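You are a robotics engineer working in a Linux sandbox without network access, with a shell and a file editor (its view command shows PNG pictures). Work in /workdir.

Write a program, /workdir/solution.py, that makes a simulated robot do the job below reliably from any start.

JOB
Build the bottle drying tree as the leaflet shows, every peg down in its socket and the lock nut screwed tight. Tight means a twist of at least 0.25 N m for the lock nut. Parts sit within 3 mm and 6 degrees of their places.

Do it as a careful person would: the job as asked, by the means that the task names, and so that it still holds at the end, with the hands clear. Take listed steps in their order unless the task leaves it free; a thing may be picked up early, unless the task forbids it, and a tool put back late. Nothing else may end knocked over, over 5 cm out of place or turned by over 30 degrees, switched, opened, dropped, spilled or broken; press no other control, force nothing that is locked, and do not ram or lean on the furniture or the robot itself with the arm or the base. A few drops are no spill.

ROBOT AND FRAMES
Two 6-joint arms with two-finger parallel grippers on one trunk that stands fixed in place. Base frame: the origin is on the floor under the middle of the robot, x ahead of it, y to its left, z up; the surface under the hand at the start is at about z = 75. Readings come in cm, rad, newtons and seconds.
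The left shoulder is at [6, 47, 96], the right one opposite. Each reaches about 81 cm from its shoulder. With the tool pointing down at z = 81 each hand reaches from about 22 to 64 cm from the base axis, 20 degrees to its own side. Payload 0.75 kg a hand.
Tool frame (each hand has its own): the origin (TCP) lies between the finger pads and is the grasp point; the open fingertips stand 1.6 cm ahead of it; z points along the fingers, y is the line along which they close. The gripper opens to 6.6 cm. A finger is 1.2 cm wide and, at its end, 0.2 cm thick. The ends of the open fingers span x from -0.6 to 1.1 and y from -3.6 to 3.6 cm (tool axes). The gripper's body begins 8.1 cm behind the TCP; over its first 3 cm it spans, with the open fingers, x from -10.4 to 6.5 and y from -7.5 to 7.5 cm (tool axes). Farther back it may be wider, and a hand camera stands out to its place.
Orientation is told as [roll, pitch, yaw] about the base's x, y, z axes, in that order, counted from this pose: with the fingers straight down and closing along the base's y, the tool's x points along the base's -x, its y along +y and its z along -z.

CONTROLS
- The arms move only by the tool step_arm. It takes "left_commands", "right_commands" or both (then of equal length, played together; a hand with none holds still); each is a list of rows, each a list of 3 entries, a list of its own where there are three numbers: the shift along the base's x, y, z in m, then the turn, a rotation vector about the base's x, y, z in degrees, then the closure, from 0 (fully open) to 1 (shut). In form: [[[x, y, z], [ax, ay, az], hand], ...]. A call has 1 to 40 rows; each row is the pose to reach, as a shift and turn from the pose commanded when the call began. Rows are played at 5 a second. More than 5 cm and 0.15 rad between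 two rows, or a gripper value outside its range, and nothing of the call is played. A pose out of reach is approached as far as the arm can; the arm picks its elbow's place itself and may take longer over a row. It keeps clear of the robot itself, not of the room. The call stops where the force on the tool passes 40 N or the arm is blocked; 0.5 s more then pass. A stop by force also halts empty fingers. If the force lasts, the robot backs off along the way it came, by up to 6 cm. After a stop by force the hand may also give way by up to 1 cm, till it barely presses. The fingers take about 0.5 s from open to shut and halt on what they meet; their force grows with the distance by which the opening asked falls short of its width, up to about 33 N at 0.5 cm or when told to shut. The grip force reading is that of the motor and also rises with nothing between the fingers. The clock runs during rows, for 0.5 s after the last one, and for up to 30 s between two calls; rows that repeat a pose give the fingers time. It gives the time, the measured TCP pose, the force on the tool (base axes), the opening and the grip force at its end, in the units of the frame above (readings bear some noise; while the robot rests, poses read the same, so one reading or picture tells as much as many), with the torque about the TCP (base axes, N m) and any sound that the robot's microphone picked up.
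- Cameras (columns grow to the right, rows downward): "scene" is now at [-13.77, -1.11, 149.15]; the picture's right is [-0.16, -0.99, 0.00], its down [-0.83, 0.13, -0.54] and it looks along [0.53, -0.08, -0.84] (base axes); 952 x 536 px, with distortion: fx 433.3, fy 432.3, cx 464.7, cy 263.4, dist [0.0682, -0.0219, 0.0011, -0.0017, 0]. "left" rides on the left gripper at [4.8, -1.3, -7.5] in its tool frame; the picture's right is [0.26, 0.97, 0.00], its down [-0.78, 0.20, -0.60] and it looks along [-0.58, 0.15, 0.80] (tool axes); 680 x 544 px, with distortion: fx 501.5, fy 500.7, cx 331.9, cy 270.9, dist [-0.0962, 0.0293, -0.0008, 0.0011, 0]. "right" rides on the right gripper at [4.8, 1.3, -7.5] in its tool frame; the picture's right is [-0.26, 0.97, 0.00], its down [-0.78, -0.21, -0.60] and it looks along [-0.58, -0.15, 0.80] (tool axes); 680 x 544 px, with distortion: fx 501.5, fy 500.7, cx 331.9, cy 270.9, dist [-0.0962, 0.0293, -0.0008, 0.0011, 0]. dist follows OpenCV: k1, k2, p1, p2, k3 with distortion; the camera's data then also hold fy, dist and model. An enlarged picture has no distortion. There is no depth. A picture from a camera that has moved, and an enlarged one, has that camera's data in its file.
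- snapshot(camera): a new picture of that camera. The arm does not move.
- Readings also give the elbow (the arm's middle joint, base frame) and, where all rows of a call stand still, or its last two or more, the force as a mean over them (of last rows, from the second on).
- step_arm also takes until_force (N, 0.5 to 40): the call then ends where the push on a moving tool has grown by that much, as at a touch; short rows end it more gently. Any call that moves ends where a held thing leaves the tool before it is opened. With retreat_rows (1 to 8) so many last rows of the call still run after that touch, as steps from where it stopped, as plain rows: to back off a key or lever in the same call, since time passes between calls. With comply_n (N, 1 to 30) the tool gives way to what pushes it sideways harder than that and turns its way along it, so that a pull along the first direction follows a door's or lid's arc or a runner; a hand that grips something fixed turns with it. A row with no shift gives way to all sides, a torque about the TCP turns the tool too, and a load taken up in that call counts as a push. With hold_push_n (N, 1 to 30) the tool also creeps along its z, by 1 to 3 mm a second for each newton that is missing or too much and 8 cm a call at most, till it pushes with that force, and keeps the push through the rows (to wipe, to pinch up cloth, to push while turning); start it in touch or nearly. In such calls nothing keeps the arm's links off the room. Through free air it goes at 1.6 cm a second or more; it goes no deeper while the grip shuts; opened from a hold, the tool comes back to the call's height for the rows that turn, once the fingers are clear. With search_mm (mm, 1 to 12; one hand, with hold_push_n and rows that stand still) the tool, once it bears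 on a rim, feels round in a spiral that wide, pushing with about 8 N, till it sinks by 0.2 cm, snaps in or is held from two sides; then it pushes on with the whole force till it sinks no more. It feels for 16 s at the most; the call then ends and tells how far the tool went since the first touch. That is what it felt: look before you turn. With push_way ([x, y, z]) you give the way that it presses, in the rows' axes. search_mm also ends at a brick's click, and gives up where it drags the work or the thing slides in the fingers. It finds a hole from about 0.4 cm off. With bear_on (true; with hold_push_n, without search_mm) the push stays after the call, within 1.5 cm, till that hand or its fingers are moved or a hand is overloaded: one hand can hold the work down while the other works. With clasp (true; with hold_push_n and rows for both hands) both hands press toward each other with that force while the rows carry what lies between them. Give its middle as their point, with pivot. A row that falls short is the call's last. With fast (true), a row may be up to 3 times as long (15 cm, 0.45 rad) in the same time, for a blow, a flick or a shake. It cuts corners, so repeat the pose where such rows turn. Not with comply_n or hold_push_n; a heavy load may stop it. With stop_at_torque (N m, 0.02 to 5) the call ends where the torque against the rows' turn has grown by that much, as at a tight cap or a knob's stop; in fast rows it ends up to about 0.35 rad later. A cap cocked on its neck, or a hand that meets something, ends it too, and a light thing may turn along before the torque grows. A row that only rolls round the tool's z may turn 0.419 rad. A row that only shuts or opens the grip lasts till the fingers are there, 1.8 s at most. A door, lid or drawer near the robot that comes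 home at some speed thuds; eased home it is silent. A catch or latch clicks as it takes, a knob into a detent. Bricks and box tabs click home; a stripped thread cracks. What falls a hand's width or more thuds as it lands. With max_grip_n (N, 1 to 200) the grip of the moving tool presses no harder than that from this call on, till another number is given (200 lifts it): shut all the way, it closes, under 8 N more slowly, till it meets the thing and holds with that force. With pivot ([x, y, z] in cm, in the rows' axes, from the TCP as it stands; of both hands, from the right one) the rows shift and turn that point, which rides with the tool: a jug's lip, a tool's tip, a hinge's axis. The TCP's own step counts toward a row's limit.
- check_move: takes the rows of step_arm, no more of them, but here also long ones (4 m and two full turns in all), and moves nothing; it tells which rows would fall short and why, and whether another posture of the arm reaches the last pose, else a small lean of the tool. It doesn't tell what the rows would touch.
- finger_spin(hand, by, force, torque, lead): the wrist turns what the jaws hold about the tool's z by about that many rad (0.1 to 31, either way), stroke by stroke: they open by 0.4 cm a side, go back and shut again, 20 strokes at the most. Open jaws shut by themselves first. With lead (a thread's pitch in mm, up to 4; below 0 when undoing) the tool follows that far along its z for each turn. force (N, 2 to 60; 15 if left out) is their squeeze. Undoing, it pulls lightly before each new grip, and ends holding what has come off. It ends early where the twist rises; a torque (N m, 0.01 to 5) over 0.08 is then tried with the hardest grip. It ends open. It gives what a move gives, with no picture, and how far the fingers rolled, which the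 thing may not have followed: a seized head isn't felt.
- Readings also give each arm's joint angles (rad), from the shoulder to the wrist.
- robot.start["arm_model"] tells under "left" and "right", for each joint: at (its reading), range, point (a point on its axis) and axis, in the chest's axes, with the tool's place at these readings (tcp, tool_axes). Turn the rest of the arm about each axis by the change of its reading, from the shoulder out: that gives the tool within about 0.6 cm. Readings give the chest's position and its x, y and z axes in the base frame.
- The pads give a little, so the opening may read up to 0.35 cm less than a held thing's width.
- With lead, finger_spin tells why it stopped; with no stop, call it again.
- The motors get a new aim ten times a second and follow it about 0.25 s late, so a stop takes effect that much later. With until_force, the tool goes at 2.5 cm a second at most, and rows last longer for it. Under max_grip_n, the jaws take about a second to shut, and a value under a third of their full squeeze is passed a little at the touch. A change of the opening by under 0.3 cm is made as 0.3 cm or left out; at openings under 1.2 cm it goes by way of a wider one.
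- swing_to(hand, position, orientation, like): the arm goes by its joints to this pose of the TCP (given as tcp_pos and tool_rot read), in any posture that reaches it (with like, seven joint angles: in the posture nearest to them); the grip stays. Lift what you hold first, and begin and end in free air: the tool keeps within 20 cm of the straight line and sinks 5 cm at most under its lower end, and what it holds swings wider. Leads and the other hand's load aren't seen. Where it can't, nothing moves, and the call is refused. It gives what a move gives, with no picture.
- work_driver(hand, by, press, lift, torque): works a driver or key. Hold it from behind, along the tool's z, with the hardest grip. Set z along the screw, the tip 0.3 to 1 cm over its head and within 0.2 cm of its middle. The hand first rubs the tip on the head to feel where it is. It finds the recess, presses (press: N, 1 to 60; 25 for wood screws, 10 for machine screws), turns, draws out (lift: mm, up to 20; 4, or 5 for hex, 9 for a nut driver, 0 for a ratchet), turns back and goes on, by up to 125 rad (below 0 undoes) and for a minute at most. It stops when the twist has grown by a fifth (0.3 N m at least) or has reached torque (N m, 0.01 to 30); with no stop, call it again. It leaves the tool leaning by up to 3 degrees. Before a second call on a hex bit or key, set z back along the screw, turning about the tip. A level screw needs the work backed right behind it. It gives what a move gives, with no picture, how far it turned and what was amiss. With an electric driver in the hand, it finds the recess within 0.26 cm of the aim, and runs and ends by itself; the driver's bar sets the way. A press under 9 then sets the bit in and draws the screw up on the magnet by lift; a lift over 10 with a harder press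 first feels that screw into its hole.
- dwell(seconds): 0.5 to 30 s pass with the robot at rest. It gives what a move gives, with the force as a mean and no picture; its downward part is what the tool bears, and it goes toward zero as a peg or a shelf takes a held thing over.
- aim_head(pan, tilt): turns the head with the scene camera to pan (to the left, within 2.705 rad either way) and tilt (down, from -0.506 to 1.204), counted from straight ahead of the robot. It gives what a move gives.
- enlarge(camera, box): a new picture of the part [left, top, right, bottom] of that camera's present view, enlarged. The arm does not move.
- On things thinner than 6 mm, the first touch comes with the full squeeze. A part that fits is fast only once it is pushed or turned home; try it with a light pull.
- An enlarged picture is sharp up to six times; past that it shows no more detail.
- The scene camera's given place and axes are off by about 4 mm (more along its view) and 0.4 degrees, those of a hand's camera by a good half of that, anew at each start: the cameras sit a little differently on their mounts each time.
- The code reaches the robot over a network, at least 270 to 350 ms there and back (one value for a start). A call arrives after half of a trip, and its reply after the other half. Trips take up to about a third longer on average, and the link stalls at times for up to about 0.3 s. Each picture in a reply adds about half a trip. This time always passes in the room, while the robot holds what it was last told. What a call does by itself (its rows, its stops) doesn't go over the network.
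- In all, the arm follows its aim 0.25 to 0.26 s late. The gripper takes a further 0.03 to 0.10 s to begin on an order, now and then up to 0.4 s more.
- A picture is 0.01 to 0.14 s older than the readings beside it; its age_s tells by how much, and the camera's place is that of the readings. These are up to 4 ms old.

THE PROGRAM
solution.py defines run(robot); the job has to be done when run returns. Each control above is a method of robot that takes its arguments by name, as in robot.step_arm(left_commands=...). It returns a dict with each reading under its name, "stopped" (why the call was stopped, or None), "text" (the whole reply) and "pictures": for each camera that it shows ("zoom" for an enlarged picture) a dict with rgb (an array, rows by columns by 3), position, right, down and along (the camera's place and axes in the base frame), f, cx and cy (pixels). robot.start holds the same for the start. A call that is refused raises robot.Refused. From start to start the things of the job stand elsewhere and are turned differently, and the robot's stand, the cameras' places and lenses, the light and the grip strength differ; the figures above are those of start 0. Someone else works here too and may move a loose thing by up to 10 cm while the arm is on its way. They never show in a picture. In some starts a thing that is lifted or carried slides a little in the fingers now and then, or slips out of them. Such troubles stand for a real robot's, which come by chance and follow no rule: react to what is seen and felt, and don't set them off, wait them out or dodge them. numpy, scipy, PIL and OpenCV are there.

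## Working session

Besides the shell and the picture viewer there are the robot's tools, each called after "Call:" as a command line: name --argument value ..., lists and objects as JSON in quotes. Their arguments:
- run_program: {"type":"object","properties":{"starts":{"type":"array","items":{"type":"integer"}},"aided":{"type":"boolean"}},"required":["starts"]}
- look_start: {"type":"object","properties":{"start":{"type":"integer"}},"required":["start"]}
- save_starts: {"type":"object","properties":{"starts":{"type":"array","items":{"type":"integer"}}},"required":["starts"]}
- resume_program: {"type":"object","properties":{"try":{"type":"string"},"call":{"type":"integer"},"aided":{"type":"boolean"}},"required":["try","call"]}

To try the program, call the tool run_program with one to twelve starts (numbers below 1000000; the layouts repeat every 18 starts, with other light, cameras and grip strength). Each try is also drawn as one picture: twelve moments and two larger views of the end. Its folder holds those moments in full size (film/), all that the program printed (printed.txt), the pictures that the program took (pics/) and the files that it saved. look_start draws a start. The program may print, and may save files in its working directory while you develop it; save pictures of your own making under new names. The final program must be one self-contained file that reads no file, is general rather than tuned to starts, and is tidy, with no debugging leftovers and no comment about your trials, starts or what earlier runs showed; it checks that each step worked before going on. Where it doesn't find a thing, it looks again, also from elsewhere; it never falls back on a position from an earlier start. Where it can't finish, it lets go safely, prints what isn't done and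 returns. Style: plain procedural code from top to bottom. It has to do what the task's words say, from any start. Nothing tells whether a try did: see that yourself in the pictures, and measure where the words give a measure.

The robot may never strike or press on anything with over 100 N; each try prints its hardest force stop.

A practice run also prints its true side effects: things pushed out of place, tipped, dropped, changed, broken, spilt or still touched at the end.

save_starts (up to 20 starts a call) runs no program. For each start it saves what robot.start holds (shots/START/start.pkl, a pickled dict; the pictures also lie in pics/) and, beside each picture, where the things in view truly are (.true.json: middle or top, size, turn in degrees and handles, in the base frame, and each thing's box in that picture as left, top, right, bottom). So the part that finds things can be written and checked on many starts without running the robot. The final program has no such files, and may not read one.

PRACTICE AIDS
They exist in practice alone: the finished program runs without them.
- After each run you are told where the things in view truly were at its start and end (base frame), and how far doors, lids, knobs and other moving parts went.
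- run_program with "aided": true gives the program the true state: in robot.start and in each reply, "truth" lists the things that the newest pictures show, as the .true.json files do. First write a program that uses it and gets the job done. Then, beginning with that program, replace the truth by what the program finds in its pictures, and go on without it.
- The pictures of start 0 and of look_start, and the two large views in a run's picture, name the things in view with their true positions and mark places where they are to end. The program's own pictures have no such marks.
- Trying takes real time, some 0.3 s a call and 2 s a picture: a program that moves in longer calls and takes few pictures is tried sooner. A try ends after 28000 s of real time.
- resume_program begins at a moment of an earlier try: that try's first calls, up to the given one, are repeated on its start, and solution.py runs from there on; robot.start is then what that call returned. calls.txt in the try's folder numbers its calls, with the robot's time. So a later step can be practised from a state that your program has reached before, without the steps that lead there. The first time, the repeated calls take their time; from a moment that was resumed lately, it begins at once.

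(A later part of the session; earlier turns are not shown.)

```bash
cd /workdir && cat src/18_belief.py src/20_vision.py src/25_finding.py
```

```text
# ---------------------------------------------------------------- what is believed
# One Kalman filter holds the arms' joint errors, the cameras' mounts and the poses of all things.
# An item has six numbers in it: a shift and a turn from its anchor, which rides on its parent.

def doubt(shift, turn, pivot=np.eye(4)):
    """A pose's covariance from its errors along (cm) and about (degrees) the axes of a frame on it."""
    axes = pivot[:3, :3]
    both = np.block([[axes, np.cross(pivot[:3, 3], axes.T).T], [0 * axes, axes]])
    return both @ np.diag(np.r_[np.ones(3) * shift, np.ones(3) * turn * DEG] ** 2) @ both.T


def new_slot(job, cov):
    count = len(job["mean"])
    job["mean"], job["cov"] = np.r_[job["mean"], np.zeros(6)], block_diag(job["cov"], cov)
    return slice(count, count + 6)


def clear_slot(job, slot, cov):
    job["mean"][slot], job["cov"][slot], job["cov"][:, slot] = 0, 0, 0
    job["cov"][slot, slot] = cov


def new_item(job, parent, anchor, cov, **fields):
    return dict(fields, parent=parent, anchor=anchor, slot=new_slot(job, cov))


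def attach(job, item, parent, pose, cov):
    """Starts the item anew at this pose, riding on the parent."""
    item.update(parent=parent, anchor=inv(pose_of(job, parent)) @ pose)
    clear_slot(job, item["slot"], cov)


def loosen(job, item, cov):
    job["cov"][item["slot"], item["slot"]] += cov


def joint_error(job, arm):
    return job["mean"][arm["offset"]] + job["mean"][arm["wobble"]]


def joints_of(job, arm):
    return arm["read"] + joint_error(job, arm)


def pose_of(job, item):
    if item is None:
        return np.eye(4)
    if "hand" in item:
        return forward(item["hand"], joints_of(job, item))
    twist = job["mean"][item["slot"]]
    return pose_of(job, item["parent"]) @ item["anchor"] @ frame(twist[:3], rot(twist[3:]))


def screws(job, item):
    """How the item moves (at the base's origin, and its turn) with each of the filter's numbers."""
    if item is None:
        return np.zeros((6, len(job["mean"])))
    if "hand" in item:
        motion = screws(job, None)
        _, ways, points = links(item["hand"], joints_of(job, item))
        motion[:, item["offset"]] = motion[:, item["wobble"]] = np.c_[np.cross(points, ways), ways].T
        return motion
    motion = screws(job, item["parent"])
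    ways = (pose_of(job, item["parent"]) @ item["anchor"])[:3, :3].T
    motion[:, item["slot"]] = np.block([[ways, 0 * ways], [np.cross(pose_of(job, item)[:3, 3], ways), ways]]).T
    return motion


def scatter(job, item, other, point):
    """The error to expect, along each base axis, between two items at a point."""
    motion = screws(job, item) - screws(job, other)
    motion = motion[:3] + np.cross(motion[3:].T, point).T
    return np.sqrt(np.diag(motion @ job["cov"] @ motion.T))


# ---------------------------------------------------------------- fitting shapes to pictures

def told_pose(picture):
    left, _, right = np.linalg.svd(np.array([picture["right"], picture["down"], picture["along"]]).T)
    return frame(picture["position"], left @ right)


def make_view(job, camera, picture):
    """A picture as seen from the camera's mount, with the solids of the arms that stand in the way."""
    rgb = np.asarray(picture["rgb"])
    return {"camera": camera, "rgb": rgb,
            "soft": cv2.GaussianBlur(rgb.astype(np.float32), (0, 0), 0.9),
            "focal": np.array([picture["f"], picture.get("fy", picture["f"])]),
            "centre": np.array([picture["cx"], picture["cy"]]),
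            "dist": np.array(picture.get("dist", np.zeros(5)), float),
            "screens": np.concatenate([arm_solids(job, arm, camera["parent"] is arm) for arm in job["arms"].values()]),
            "pose": pose_of(job, camera)}


def arm_solids(job, arm, fingers_only):
    tool, _, points = links(arm["hand"], joints_of(job, arm))
    blocks = [place(tool, block) for block in gripper_blocks(arm["hand"], arm["width"])]
    for a, b in zip(points[1:3], points[2:4]):
        blocks.append(np.vstack([circle(end, unit(b - a), 4, 6) for end in (a, b)]))
    return np.array([hull(block) for block in (blocks[:2] if fingers_only else blocks)])


def project(view, points):
    """The points' pixels and depths."""
    local = place(inv(view["pose"]), np.atleast_2d(points))
    depth = np.maximum(local[:, 2], 1e-3)
    x, y = np.clip(local[:, :2] / depth[:, None], -1.8, 1.8).T
    k1, k2, p1, p2, k3 = view["dist"]
    r2 = x * x + y * y
    gain = 1 + k1 * r2 + k2 * r2 ** 2 + k3 * r2 ** 3
    bent = np.c_[x * gain + 2 * p1 * x * y + p2 * (r2 + 2 * x * x), y * gain + 2 * p2 * x * y + p1 * (r2 + 2 * y * y)]
    return bent * view["focal"] + view["centre"], depth


def sight_line(view, pixel):
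    matrix = np.array([[view["focal"][0], 0, view["centre"][0]], [0, view["focal"][1], view["centre"][1]], Z])
    flat = cv2.undistortPoints(np.array([[pixel]], float), matrix, view["dist"])[0, 0]
    return view["pose"][:3, :3] @ unit([*flat, 1])


def at_height(view, pixel, z):
    eye, way = view["pose"][:3, 3], sight_line(view, pixel)
    return eye + way * (z - eye[2]) / way[2]


def inside(view, pixels, border=4):
    return np.all((pixels > border) & (pixels < np.array(view["rgb"].shape[1::-1]) - 1 - border), axis=-1)


def hidden(points, eye, solids):
    """Which points have a solid between them and the eye."""
    near = np.einsum("spk,nk->snp", solids[..., :3], points) + solids[:, None, :, 3] + 0.02
    far = (solids[..., :3] @ eye + solids[..., 3] + 0.02)[:, None]
    cross = near / np.where(np.abs(near - far) < 1e-9, 1e-9, near - far)
    enter = np.where(near > far, cross, 0).max(2, initial=0)
    leave = np.where(near <= far, cross, 1).min(2, initial=1)
    return np.any(enter < leave, axis=0)


def outline(view, shape, pose, keep=slice(None)):
    """A shape's edge samples in the view: points, pixels, normals, depths and lengths in pixels."""
    edges = shape["edges"][keep]
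    points, along, radius = place(pose, edges[:, :3]), edges[:, 3:6] @ pose[:3, :3].T, edges[:, 6:7]
    to_eye = view["pose"][:3, 3] - points
    to_eye -= along * np.sum(to_eye * along, 1, keepdims=True)
    reach = np.linalg.norm(to_eye, axis=1, keepdims=True) + 1e-9
    cosine = np.minimum(np.abs(radius) / reach, 1)
    points = points + (np.abs(radius) * cosine * to_eye + radius * np.sqrt(1 - cosine ** 2) * np.cross(along, to_eye)) / reach
    pixels, depth = project(view, points)
    run = (project(view, points + 0.01 * along)[0] - pixels) * 100
    length = np.linalg.norm(run, axis=1) + 1e-9
    return points, pixels, run[:, ::-1] * [1, -1] / length[:, None], depth, length * edges[:, 7]


def in_front(job, view, thing):
    """The solids that may hide some of the thing: its own, the arms' and those of things in line with it."""
    eye, solids, cones = view["pose"][:3, 3], [view["screens"]], []
    others = [thing] + [other for other in job["things"] if other is not thing]
    if thing["parent"] is not None and "shape" in thing["parent"]:
        others.append(thing["parent"])
    for other in others:
        pose, points = pose_of(job, other), other["shape"]["edges"][:, :3]
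        middle, size = place(pose, points.mean(0)) - eye, np.linalg.norm(points - points.mean(0), axis=1).max() + 1
        cones.append((middle, np.arcsin(min(1, size / norm(middle)))))
        if angle(middle, cones[0][0]) < cones[-1][1] + cones[0][1]:
            solids.append(moved(other["shape"], pose)["solids"])
    return np.concatenate(solids)


def shown(job, view, thing):
    """The numbers of the thing's edge samples that the view shows; black doesn't show before the black arms."""
    points, pixels, _, depth, _ = outline(view, thing["shape"], pose_of(job, thing))
    keep, eye = np.flatnonzero(inside(view, pixels) & (depth > 2)), view["pose"][:3, 3]
    if COLOUR.get(thing["kind"]) == "black":
        keep = keep[~hidden(3 * points[keep] - 2 * eye, eye, view["screens"])]
    return keep[~hidden(points[keep], eye, in_front(job, view, thing))] if len(keep) else keep


def pixel_pull(view, points, pixels, ways, depth):
    """How far each pixel goes along its way as its point is moved by a screw."""
    pull = np.c_[ways * view["focal"], -np.sum(ways * (pixels - view["centre"]), 1)] / depth[:, None]
    pull = pull @ view["pose"][:3, :3].T
    return np.c_[pull, np.cross(points, pull)]


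def sample(image, pixels):
    pixels = pixels.astype(np.float32)
    return cv2.remap(image, pixels[..., 0], pixels[..., 1], cv2.INTER_LINEAR, borderMode=cv2.BORDER_REPLICATE)


def seek_edges(view, pixels, normals, spread):
    """For each sample: how far along its normal the likeliest edge lies, and how clear it is (0 to 1)."""
    half = int(2.5 * spread) + 3
    steps = np.arange(-half, half + 1.0)
    line = pixels[:, None] + steps[:, None] * normals[:, None]
    across = (normals[:, ::-1] * [1.5, -1.5])[:, None]
    middle, before, after = (sample(view["soft"], line + side * across) for side in (0, -1, 1))
    light = cv2.blur(middle.mean(2), (9, 1))[:, 1:-1] + 25
    profile = (middle + before + after) / 3
    slope = np.linalg.norm(profile[:, 2:] - profile[:, :-2], axis=2) / light
    slant = np.linalg.norm(after - before, axis=2)[:, 1:-1] / light
    centre, left, right = slope[:, 1:-1], slope[:, :-2], slope[:, 2:]
    clear = np.clip(centre - 0.8 * slant[:, 1:-1] - 0.03, 0, None)
    clear = np.where((centre >= left) & (centre > right), clear / (clear + 0.1), 0)
    best = np.argmax(clear * np.exp(-0.5 * (steps[2:-2] / spread) ** 2), axis=1)
    at = np.arange(len(best)), best
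    shift = 0.5 * (right[at] - left[at]) / np.maximum(2 * centre[at] - left[at] - right[at], 1e-6)
    return steps[2:-2][best] + np.clip(shift, -0.5, 0.5), clear[at]


def edge_maps(view):
    """For eight directions of an edge's normal, how much each pixel looks like such an edge; at half size."""
    if "maps" not in view:
        light = cv2.blur(view["soft"].mean(2), (9, 9))[..., None] + 25
        du, dv = (cv2.Sobel(view["soft"], -1, *order, scale=0.25) / light for order in ((1, 0), (0, 1)))
        uu, uv, vv = (du * du).sum(2), (du * dv).sum(2), (dv * dv).sum(2)
        maps = []
        for turn in np.arange(8) * np.pi / 8:
            c, s = np.float32(np.cos(turn)), np.float32(np.sin(turn))
            across = np.sqrt(np.maximum(c * c * uu + 2 * c * s * uv + s * s * vv, 0))
            along = np.sqrt(np.maximum(uu + vv - across ** 2, 0))
            edge = (across - 1.5 * along).clip(-0.1, None) / (across + along + 0.15)
            maps.append(cv2.GaussianBlur(edge, (0, 0), 1.8)[::2, ::2])
        view["maps"] = np.array(maps)
    return view["maps"]


def follow(job, views):
    for view in views:
        view["pose"] = pose_of(job, view["camera"])


def search(job, view, things, cov):
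    """Tries the things' outlines wherever the doubt lets them be, and moves the belief to the best place.

    Gives the score there and the doubt that is left."""
    samples = []
    for thing in things:
        points, pixels, normals, depth, length = outline(view, thing["shape"], pose_of(job, thing), shown(job, view, thing))
        motion = screws(job, thing) - screws(job, view["camera"])
        pulls = np.stack([pixel_pull(view, points, pixels, way + 0 * pixels, depth) @ motion for way in np.eye(2)], 1)
        samples.append((pixels, normals, length, pulls))
    pixels, normals, length, pulls = (np.concatenate(part) for part in zip(*samples))
    if len(pixels) < 8:
        return 0.0, cov
    few = np.searchsorted(np.cumsum(length), (np.arange(200) + 0.5) / 200 * length.sum())
    pixels, normals, pulls = pixels[few], normals[few], pulls[few]
    spread = pulls @ np.linalg.cholesky(cov)
    common, own = spread.mean(0), spread - spread.mean(0)
    wander = common @ common.T + 4 * np.eye(2)
    reach = int(min(1.6 * np.sqrt(np.linalg.eigvalsh(wander)[1]), 70))
    bend = np.sqrt(np.mean(np.sum(np.einsum("nk,nkm->nm", normals, own) ** 2, 1)))
    draws = np.random.default_rng(0).normal(size=(int(min(1 + bend ** 3 / 4, 200)), own.shape[2]))
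    draws[0] = 0
    shifts = 2 * np.stack(np.mgrid[-reach:reach + 1, -reach:reach + 1][::-1], -1)
    odds = np.float32(-0.004 * np.einsum("vui,ij,vuj->vu", shifts, np.linalg.inv(wander), shifts))
    maps = np.pad(edge_maps(view), ((0, 0), (reach, reach), (reach, reach)))
    bins = np.round(np.arctan2(normals[:, 1], normals[:, 0]) * 8 / np.pi).astype(int) % 8
    best, gaps = -1.0, None
    for draw in draws:
        bent, scores = pixels + own @ draw, np.zeros_like(odds)
        seen = inside(view, bent, 1)
        for (u, v), way in zip(np.round(bent[seen] / 2).astype(int), bins[seen]):
            scores += maps[way, v:v + 2 * reach + 1, u:u + 2 * reach + 1]
        scores = scores / len(bins) + odds
        if scores.max() > best:
            best, gaps = float(scores.max()), bent - pixels + shifts.reshape(-1, 2)[scores.argmax()]
    rows = np.einsum("nk,nkm->nm", normals, pulls) / 20
    gain = np.linalg.solve(rows @ cov @ rows.T + np.eye(len(rows)), rows @ cov).T
    job["mean"] = job["mean"] + gain @ np.sum(gaps * normals, 1) / 20
    cov = cov - gain @ rows @ cov
    return best, (cov + cov.T) / 2


def fit(job, views, groups, spreads=(5, 4, 3, 2, 1.5, 1.2)):
    """Finds the belief under which the edges of the things meet those in the views.

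    The groups of things are searched for one after the other. The filter stays as it is till
    the result is adopted. Each thing gets its "match": the share of its edges in view that were met."""
    prior, cov, things = job["mean"].copy(), job["cov"], [thing for group in groups for thing in group]
    for view in views:
        for group in groups:
            follow(job, views)
            cov = search(job, view, group, cov)[1]
    stiff = np.linalg.inv(job["cov"])
    for turn, spread in enumerate(spreads):
        follow(job, views)
        if turn % 3 == 0:
            pairs = [(view, thing, keep) for view in views for thing in things for keep in [shown(job, view, thing)] if len(keep)]
        terms = []
        for view, thing, keep in pairs:
            points, pixels, normals, depth, length = outline(view, thing["shape"], pose_of(job, thing), keep)
            terms.append((screws(job, thing) - screws(job, view["camera"]), pixel_pull(view, points, pixels, normals, depth),
                          length, *seek_edges(view, pixels, normals, spread)))
        step = np.zeros(len(prior))
        for _ in range(4):
            total, pull = stiff.copy(), stiff @ (prior - job["mean"])
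            for motion, rows, length, gap, clear in terms:
                miss = (gap - rows @ (motion @ step)) / (0.6 * spread)
                trust = clear * np.minimum(length / 15, 1) / (1 + miss ** 2) ** 2 / (0.6 * spread) ** 2
                total += motion.T @ (rows.T @ (rows * trust[:, None])) @ motion
                pull += motion.T @ (rows.T @ (gap * trust))
            step = np.linalg.solve(total, pull)
        job["mean"] = job["mean"] + step
    for thing in things:
        mine = [term[2:] for term, pair in zip(terms, pairs) if pair[1] is thing]
        thing["seen"] = sum(length.sum() for length, _, _ in mine)
        met = sum(length @ (np.minimum(clear * 2, 1) * (np.abs(gap) < 1.8)) for length, gap, clear in mine)
        thing["match"] = met / max(thing["seen"], 1)
    cov = np.linalg.inv(total)
    result = {"mean": job["mean"], "cov": (cov + cov.T) / 2, "surprise": (job["mean"] - prior) @ stiff @ (job["mean"] - prior)}
    job["mean"] = prior
    follow(job, views)
    return result


def adopt(job, result):
    job["mean"], job["cov"] = result["mean"], result["cov"]


# ---------------------------------------------------------------- finding the things

BOARD_TOP = 76.2
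SHAPES = {"base": base_shape(), "ring": ring_shape(), "red": hub_shape("red"), "green": hub_shape("green"),
          "nut": nut_shape(), "long": peg_shape(PEG_LENGTH["long"]), "short": peg_shape(PEG_LENGTH["short"]),
          "long rack": rack_shape("long"), "short rack": rack_shape("short"), "leaflet": leaflet_shape(),
          "board": slab(SIZE["board_x"], SIZE["board_y"], -SIZE["board_h"], 0, 1.5)}
COLOUR = {"base": "red", "ring": "black", "red": "red", "green": "green", "nut": "black", "long": "white", "short": "blue"}
RADIUS = {"base": 9.0, "ring": 1.9, "red": 3.2, "green": 3.2, "nut": 2.3, "long": 6.0, "short": 4.0}
MIDDLE = {"base": 1.0, "ring": 1.0, "red": 2.3, "green": 2.3, "nut": 1.8, "long": 6.5, "short": 5.0}


def new_thing(job, kind):
    return new_item(job, None, np.eye(4), doubt(1, 1), kind=kind, shape=SHAPES[kind], placed=False)


def drop(job, thing):
    job["things"] = [other for other in job["things"] if other is not thing]


def scale_of(view):
    """The pixels to a cm on the board, in the middle of the view."""
    middle = at_height(view, np.array(view["rgb"].shape[1::-1]) / 2, BOARD_TOP)
    return view["focal"][0] / np.clip(project(view, middle)[1][0], 10, 150)


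def colour_mask(view, colour):
    if colour not in view:
        red, green, blue = np.moveaxis(view["soft"] + 6, 2, 0)
        small = cv2.medianBlur(cv2.resize(view["rgb"], None, fx=0.125, fy=0.125, interpolation=cv2.INTER_AREA), 21)
        around = cv2.resize(small, red.shape[::-1]).astype(np.float32) + 6
        wide = np.ones((int(2.2 * scale_of(view)) | 1,) * 2)
        view[colour] = np.float32({
            "red": red - green - 2 * np.abs(green - blue) > 0.25 * red,
            "green": green > 1.2 * np.maximum(red, blue),
            "blue": blue > 1.25 * np.maximum(red, green),
            "white": (blue > 1.2 * cv2.morphologyEx(blue, cv2.MORPH_OPEN, wide)) & (blue > 0.5 * red) & (blue < 1.3 * red),
            "black": (red < 0.55 * around[..., 0]) & (red < 1.6 * blue) & (np.maximum(green, blue) < 1.6 * red)}[colour])
    return view[colour]


def colour_share(job, view, thing):
    """The share of the thing's body that has its colour in the view."""
    points = place(pose_of(job, thing), thing["shape"]["balls"][:, :3])
    pixels = project(view, points)[0]
    others = [moved(other["shape"], pose_of(job, other))["solids"] for other in job["things"] if other is not thing]
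    seen = inside(view, pixels) & ~hidden(points, view["pose"][:3, 3], np.concatenate([view["screens"], *others]))
    return float(sample(colour_mask(view, COLOUR[thing["kind"]]), pixels[seen, None]).mean()) if seen.any() else 0.0


def blobs(view, kind, least):
    """Where on the board there is a patch of about the kind's colour and size, and how clear it is."""
    height, reach = BOARD_TOP + MIDDLE[kind], RADIUS[kind] * scale_of(view)
    mask = cv2.resize(colour_mask(view, COLOUR[kind]), None, fx=0.25, fy=0.25, interpolation=cv2.INTER_AREA)
    level = cv2.GaussianBlur(mask, (0, 0), reach / 7) - 0.8 * cv2.GaussianBlur(mask, (0, 0), reach / 2.5)
    tops = (level == cv2.dilate(level, np.ones((5, 5)))) & (level > least)
    found = []
    for v, u in np.argwhere(tops):
        pixel = np.array([u, v]) * 4 + 1.5
        point = at_height(view, pixel, height)
        if inside(view, pixel, reach / 2) and sight_line(view, pixel)[2] < 0 and 18 < point[0] < 85 and abs(point[1]) < 70:
            found.append((level[v, u], point * [1, 1, 0] + BOARD_TOP * Z))
    return found


def board_margin(job, points):
    """How far points lie within the board's outline."""
    local = np.abs(place(inv(pose_of(job, job["board"])), points))
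    return np.minimum(SIZE["board_x"] - local[..., 0], SIZE["board_y"] - local[..., 1])


def rests(job, kind, point):
    """The ways in which a part may stand about a point: poses with their doubts."""
    board = pose_of(job, job["board"])
    local = place(inv(board), point) * [1, 1, 0]
    yaws = [0.0] if kind == "nut" else np.arange(0, 90, 15) * DEG
    turn, margin = (0.5, 0.5, 1 if kind == "nut" else 6), board_margin(job, point)
    ways = [(frame(local, rot(Z * yaw)), doubt([0.7, 0.7, 0.03], turn)) for yaw in yaws if margin > -1.5]
    if margin < 2:
        out = np.sign(local) * (X if SIZE["board_x"] - abs(local[0]) < SIZE["board_y"] - abs(local[1]) else Y)
        ways += [(frame(local - sink * Z, rot(np.cross(Z, out) * tilt * DEG) @ rot(Z * yaw)), doubt([0.8, 0.8, 0.4], 6))
                 for sink, tilt in ((1.2, 0), (0.8, 13), (0.5, 25)) for yaw in yaws]
    return [(board @ pose, cov) for pose, cov in ways]


def best_of(job, view, thing, parent, ways, company=(), tries=3):
    """The best of some poses for a thing, fitted to the view: its score, the pose to begin from and its doubt."""
    tried = []
    for pose, cov in ways:
        attach(job, thing, parent, pose, cov)
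        mean = job["mean"].copy()
        follow(job, [view])
        tried.append((search(job, view, [thing, *company], job["cov"])[0], len(tried), pose_of(job, thing), cov))
        job["mean"] = mean
    fitted = []
    for _, _, pose, cov in sorted(tried, reverse=True)[:tries]:
        attach(job, thing, parent, pose, cov)
        result, mean = fit(job, [view], [[thing, *company]]), job["mean"]
        job["mean"] = result["mean"]
        judged = company or [thing]
        colour = np.mean([colour_share(job, view, one) for one in judged]) if judged[0]["kind"] in COLOUR else 1
        score = np.mean([one["match"] for one in judged]) * min(1, 0.3 + colour) - 0.003 * result["surprise"]
        if parent is not None:
            balls = moved(thing["shape"], pose_of(job, thing))["balls"]
            sunk = np.minimum(pose_of(job, parent)[2, 3] - balls[:, 2], board_margin(job, balls[:, :3])) + balls[:, 3]
            score -= 0.4 * max(0, sunk.max() - 0.3) * (thing["kind"] in COLOUR)
        fitted.append((score * (thing["seen"] > 100), len(fitted), pose_of(job, thing), cov))
        job["mean"] = mean
    score, _, pose, cov = max(fitted)
    return score, pose, cov


def fix(job, views, thing, parent, pose, cov, company=()):
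    attach(job, thing, parent, pose, cov)
    job["things"] += [thing, *company]
    adopt(job, fit(job, views, [[thing, *company]]))


def view_of(views, point):
    """The view that has the point farthest within its borders."""
    def room(view):
        pixel = project(view, point)[0][0]
        return min(*pixel, *(np.array(view["rgb"].shape[1::-1]) - pixel))
    return max(views, key=room)


def spots(views, kind, least):
    """The patches of all views, the clearest first."""
    points = []
    for _, point in sorted((blob for view in views for blob in blobs(view, kind, least)), key=lambda blob: -blob[0]):
        if all(norm(point - other) > 1.5 for other in points):
            points.append(point)
    return points


def find_base(job, views):
    base = job["base"] = new_thing(job, "base")
    board = job["board"] = new_item(job, None, frame(BOARD_TOP * Z), doubt([0.01, 0.01, 0.3], 0.05),
                                    kind="board", shape=SHAPES["board"], placed=False)
    finds = [best_of(job, view_of(views, point), base, board,
                     [(frame(point, rot(Z * yaw * DEG)), doubt([1.5, 1.5, 0.02], [0.1, 0.1, 10])) for yaw in (-30, 0, 30)])
             for point in spots(views, "base", 0.3)]
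    score, pose, cov = max(finds, key=lambda find: find[0], default=(0, None, None))
    if score < 0.4:
        raise Trouble("the base is not found")
    ways = [(frame([*pose[:2, 3], BOARD_TOP], rot(Z * yaw * DEG)) @ frame([ahead, 0, 0]), doubt([0.8, 1.5, 0.3], [0.05, 0.05, 2]))
            for yaw in (-8, -4, 0, 4, 8) for ahead in range(1, 14, 2)]
    fix(job, views, board, None, *best_of(job, job["overview"], board, None, ways, tries=10)[1:])
    fix(job, views, base, board, frame([*pose[:2, 3], pose_of(job, board)[2, 3]], pose[:3, :3]), cov)
    leaflet = new_thing(job, "leaflet")
    ways = [(pose_of(job, board) @ frame([6.5, 0, 0], rot(Z * yaw * DEG)), doubt([2, 3, 0.1], [0.1, 2, 3])) for yaw in (-8, 0, 8)]
    fix(job, views, leaflet, board, *best_of(job, job["overview"], leaflet, board, ways)[1:])


def find_rack(job, views, kind):
    rack, board = new_thing(job, kind + " rack"), pose_of(job, job["board"])
    pegs = [new_item(job, rack, frame(hole), doubt([0.03, 0.03, 0.03], [0.4, 0.4, 0.01]), kind=kind, shape=SHAPES[kind], placed=False)
            for hole in rack_holes(kind)]
    finds = []
    for point in spots(views, kind, 0.04):
        if board_margin(job, point) > -3 and not taken(job, point, 0) and all(find[0] < 0.75 for find in finds):
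            ways = [(frame([*point[:2], board[2, 3]], rot(Z * yaw * DEG)), doubt([2.5, 3, 0.02], [0.1, 0.1, 3]))
                    for yaw in range(-90, 90, 10)]
            finds.append(best_of(job, view_of(views, point), rack, job["board"], ways, pegs))
    score, pose, cov = max(finds, key=lambda find: find[0], default=(0, None, None))
    if score < 0.35:
        raise Trouble(f"the {kind} pegs are not found")
    fix(job, views, rack, job["board"], pose, cov, pegs)
    return score


def taken(job, point, room):
    """Whether a point of the board lies under, or behind, a known thing."""
    for thing in job["things"]:
        if thing["kind"] == "board":
            continue
        pose = pose_of(job, thing)
        if thing["kind"] == "leaflet":
            if hidden((point + 2 * Z)[None], job["overview"]["pose"][:3, 3], moved(thing["shape"], pose)["solids"])[0]:
                return True
        elif norm(point[:2] - pose[:2, 3]) < room + {"base": 10, "red": 2.5, "green": 2.5}.get(thing["kind"], 1):
            return True
    return False


def find_parts(job, views, parts):
    """Looks for the loose parts among the patches of their colours; gives those that were not found."""
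    finds = []
    for kind, part in {part["kind"]: part for part in parts}.items():
        wanted = sum(other["kind"] == kind for other in parts)
        for point in spots(views, kind, 0.2):
            on_table = max(board_margin(job, point + side * Y) for side in (-10, 0, 10)) > -2.5
            if on_table and not taken(job, point, 1) and sum(find[0] > 0.75 and find[3] == kind for find in finds) < wanted:
                finds.append((*best_of(job, view_of(views, point), part, job["board"], rests(job, kind, point)), kind))
    missing = list(parts)
    for score, pose, cov, kind in sorted(finds, key=lambda find: -find[0]):
        part = next((part for part in missing if part["kind"] == kind), None)
        if part is not None and score > 0.4 and not taken(job, pose[:3, 3], 1.5):
            fix(job, views, part, job["board"], pose, cov)
            missing = [other for other in missing if other is not part]
    return missing
```

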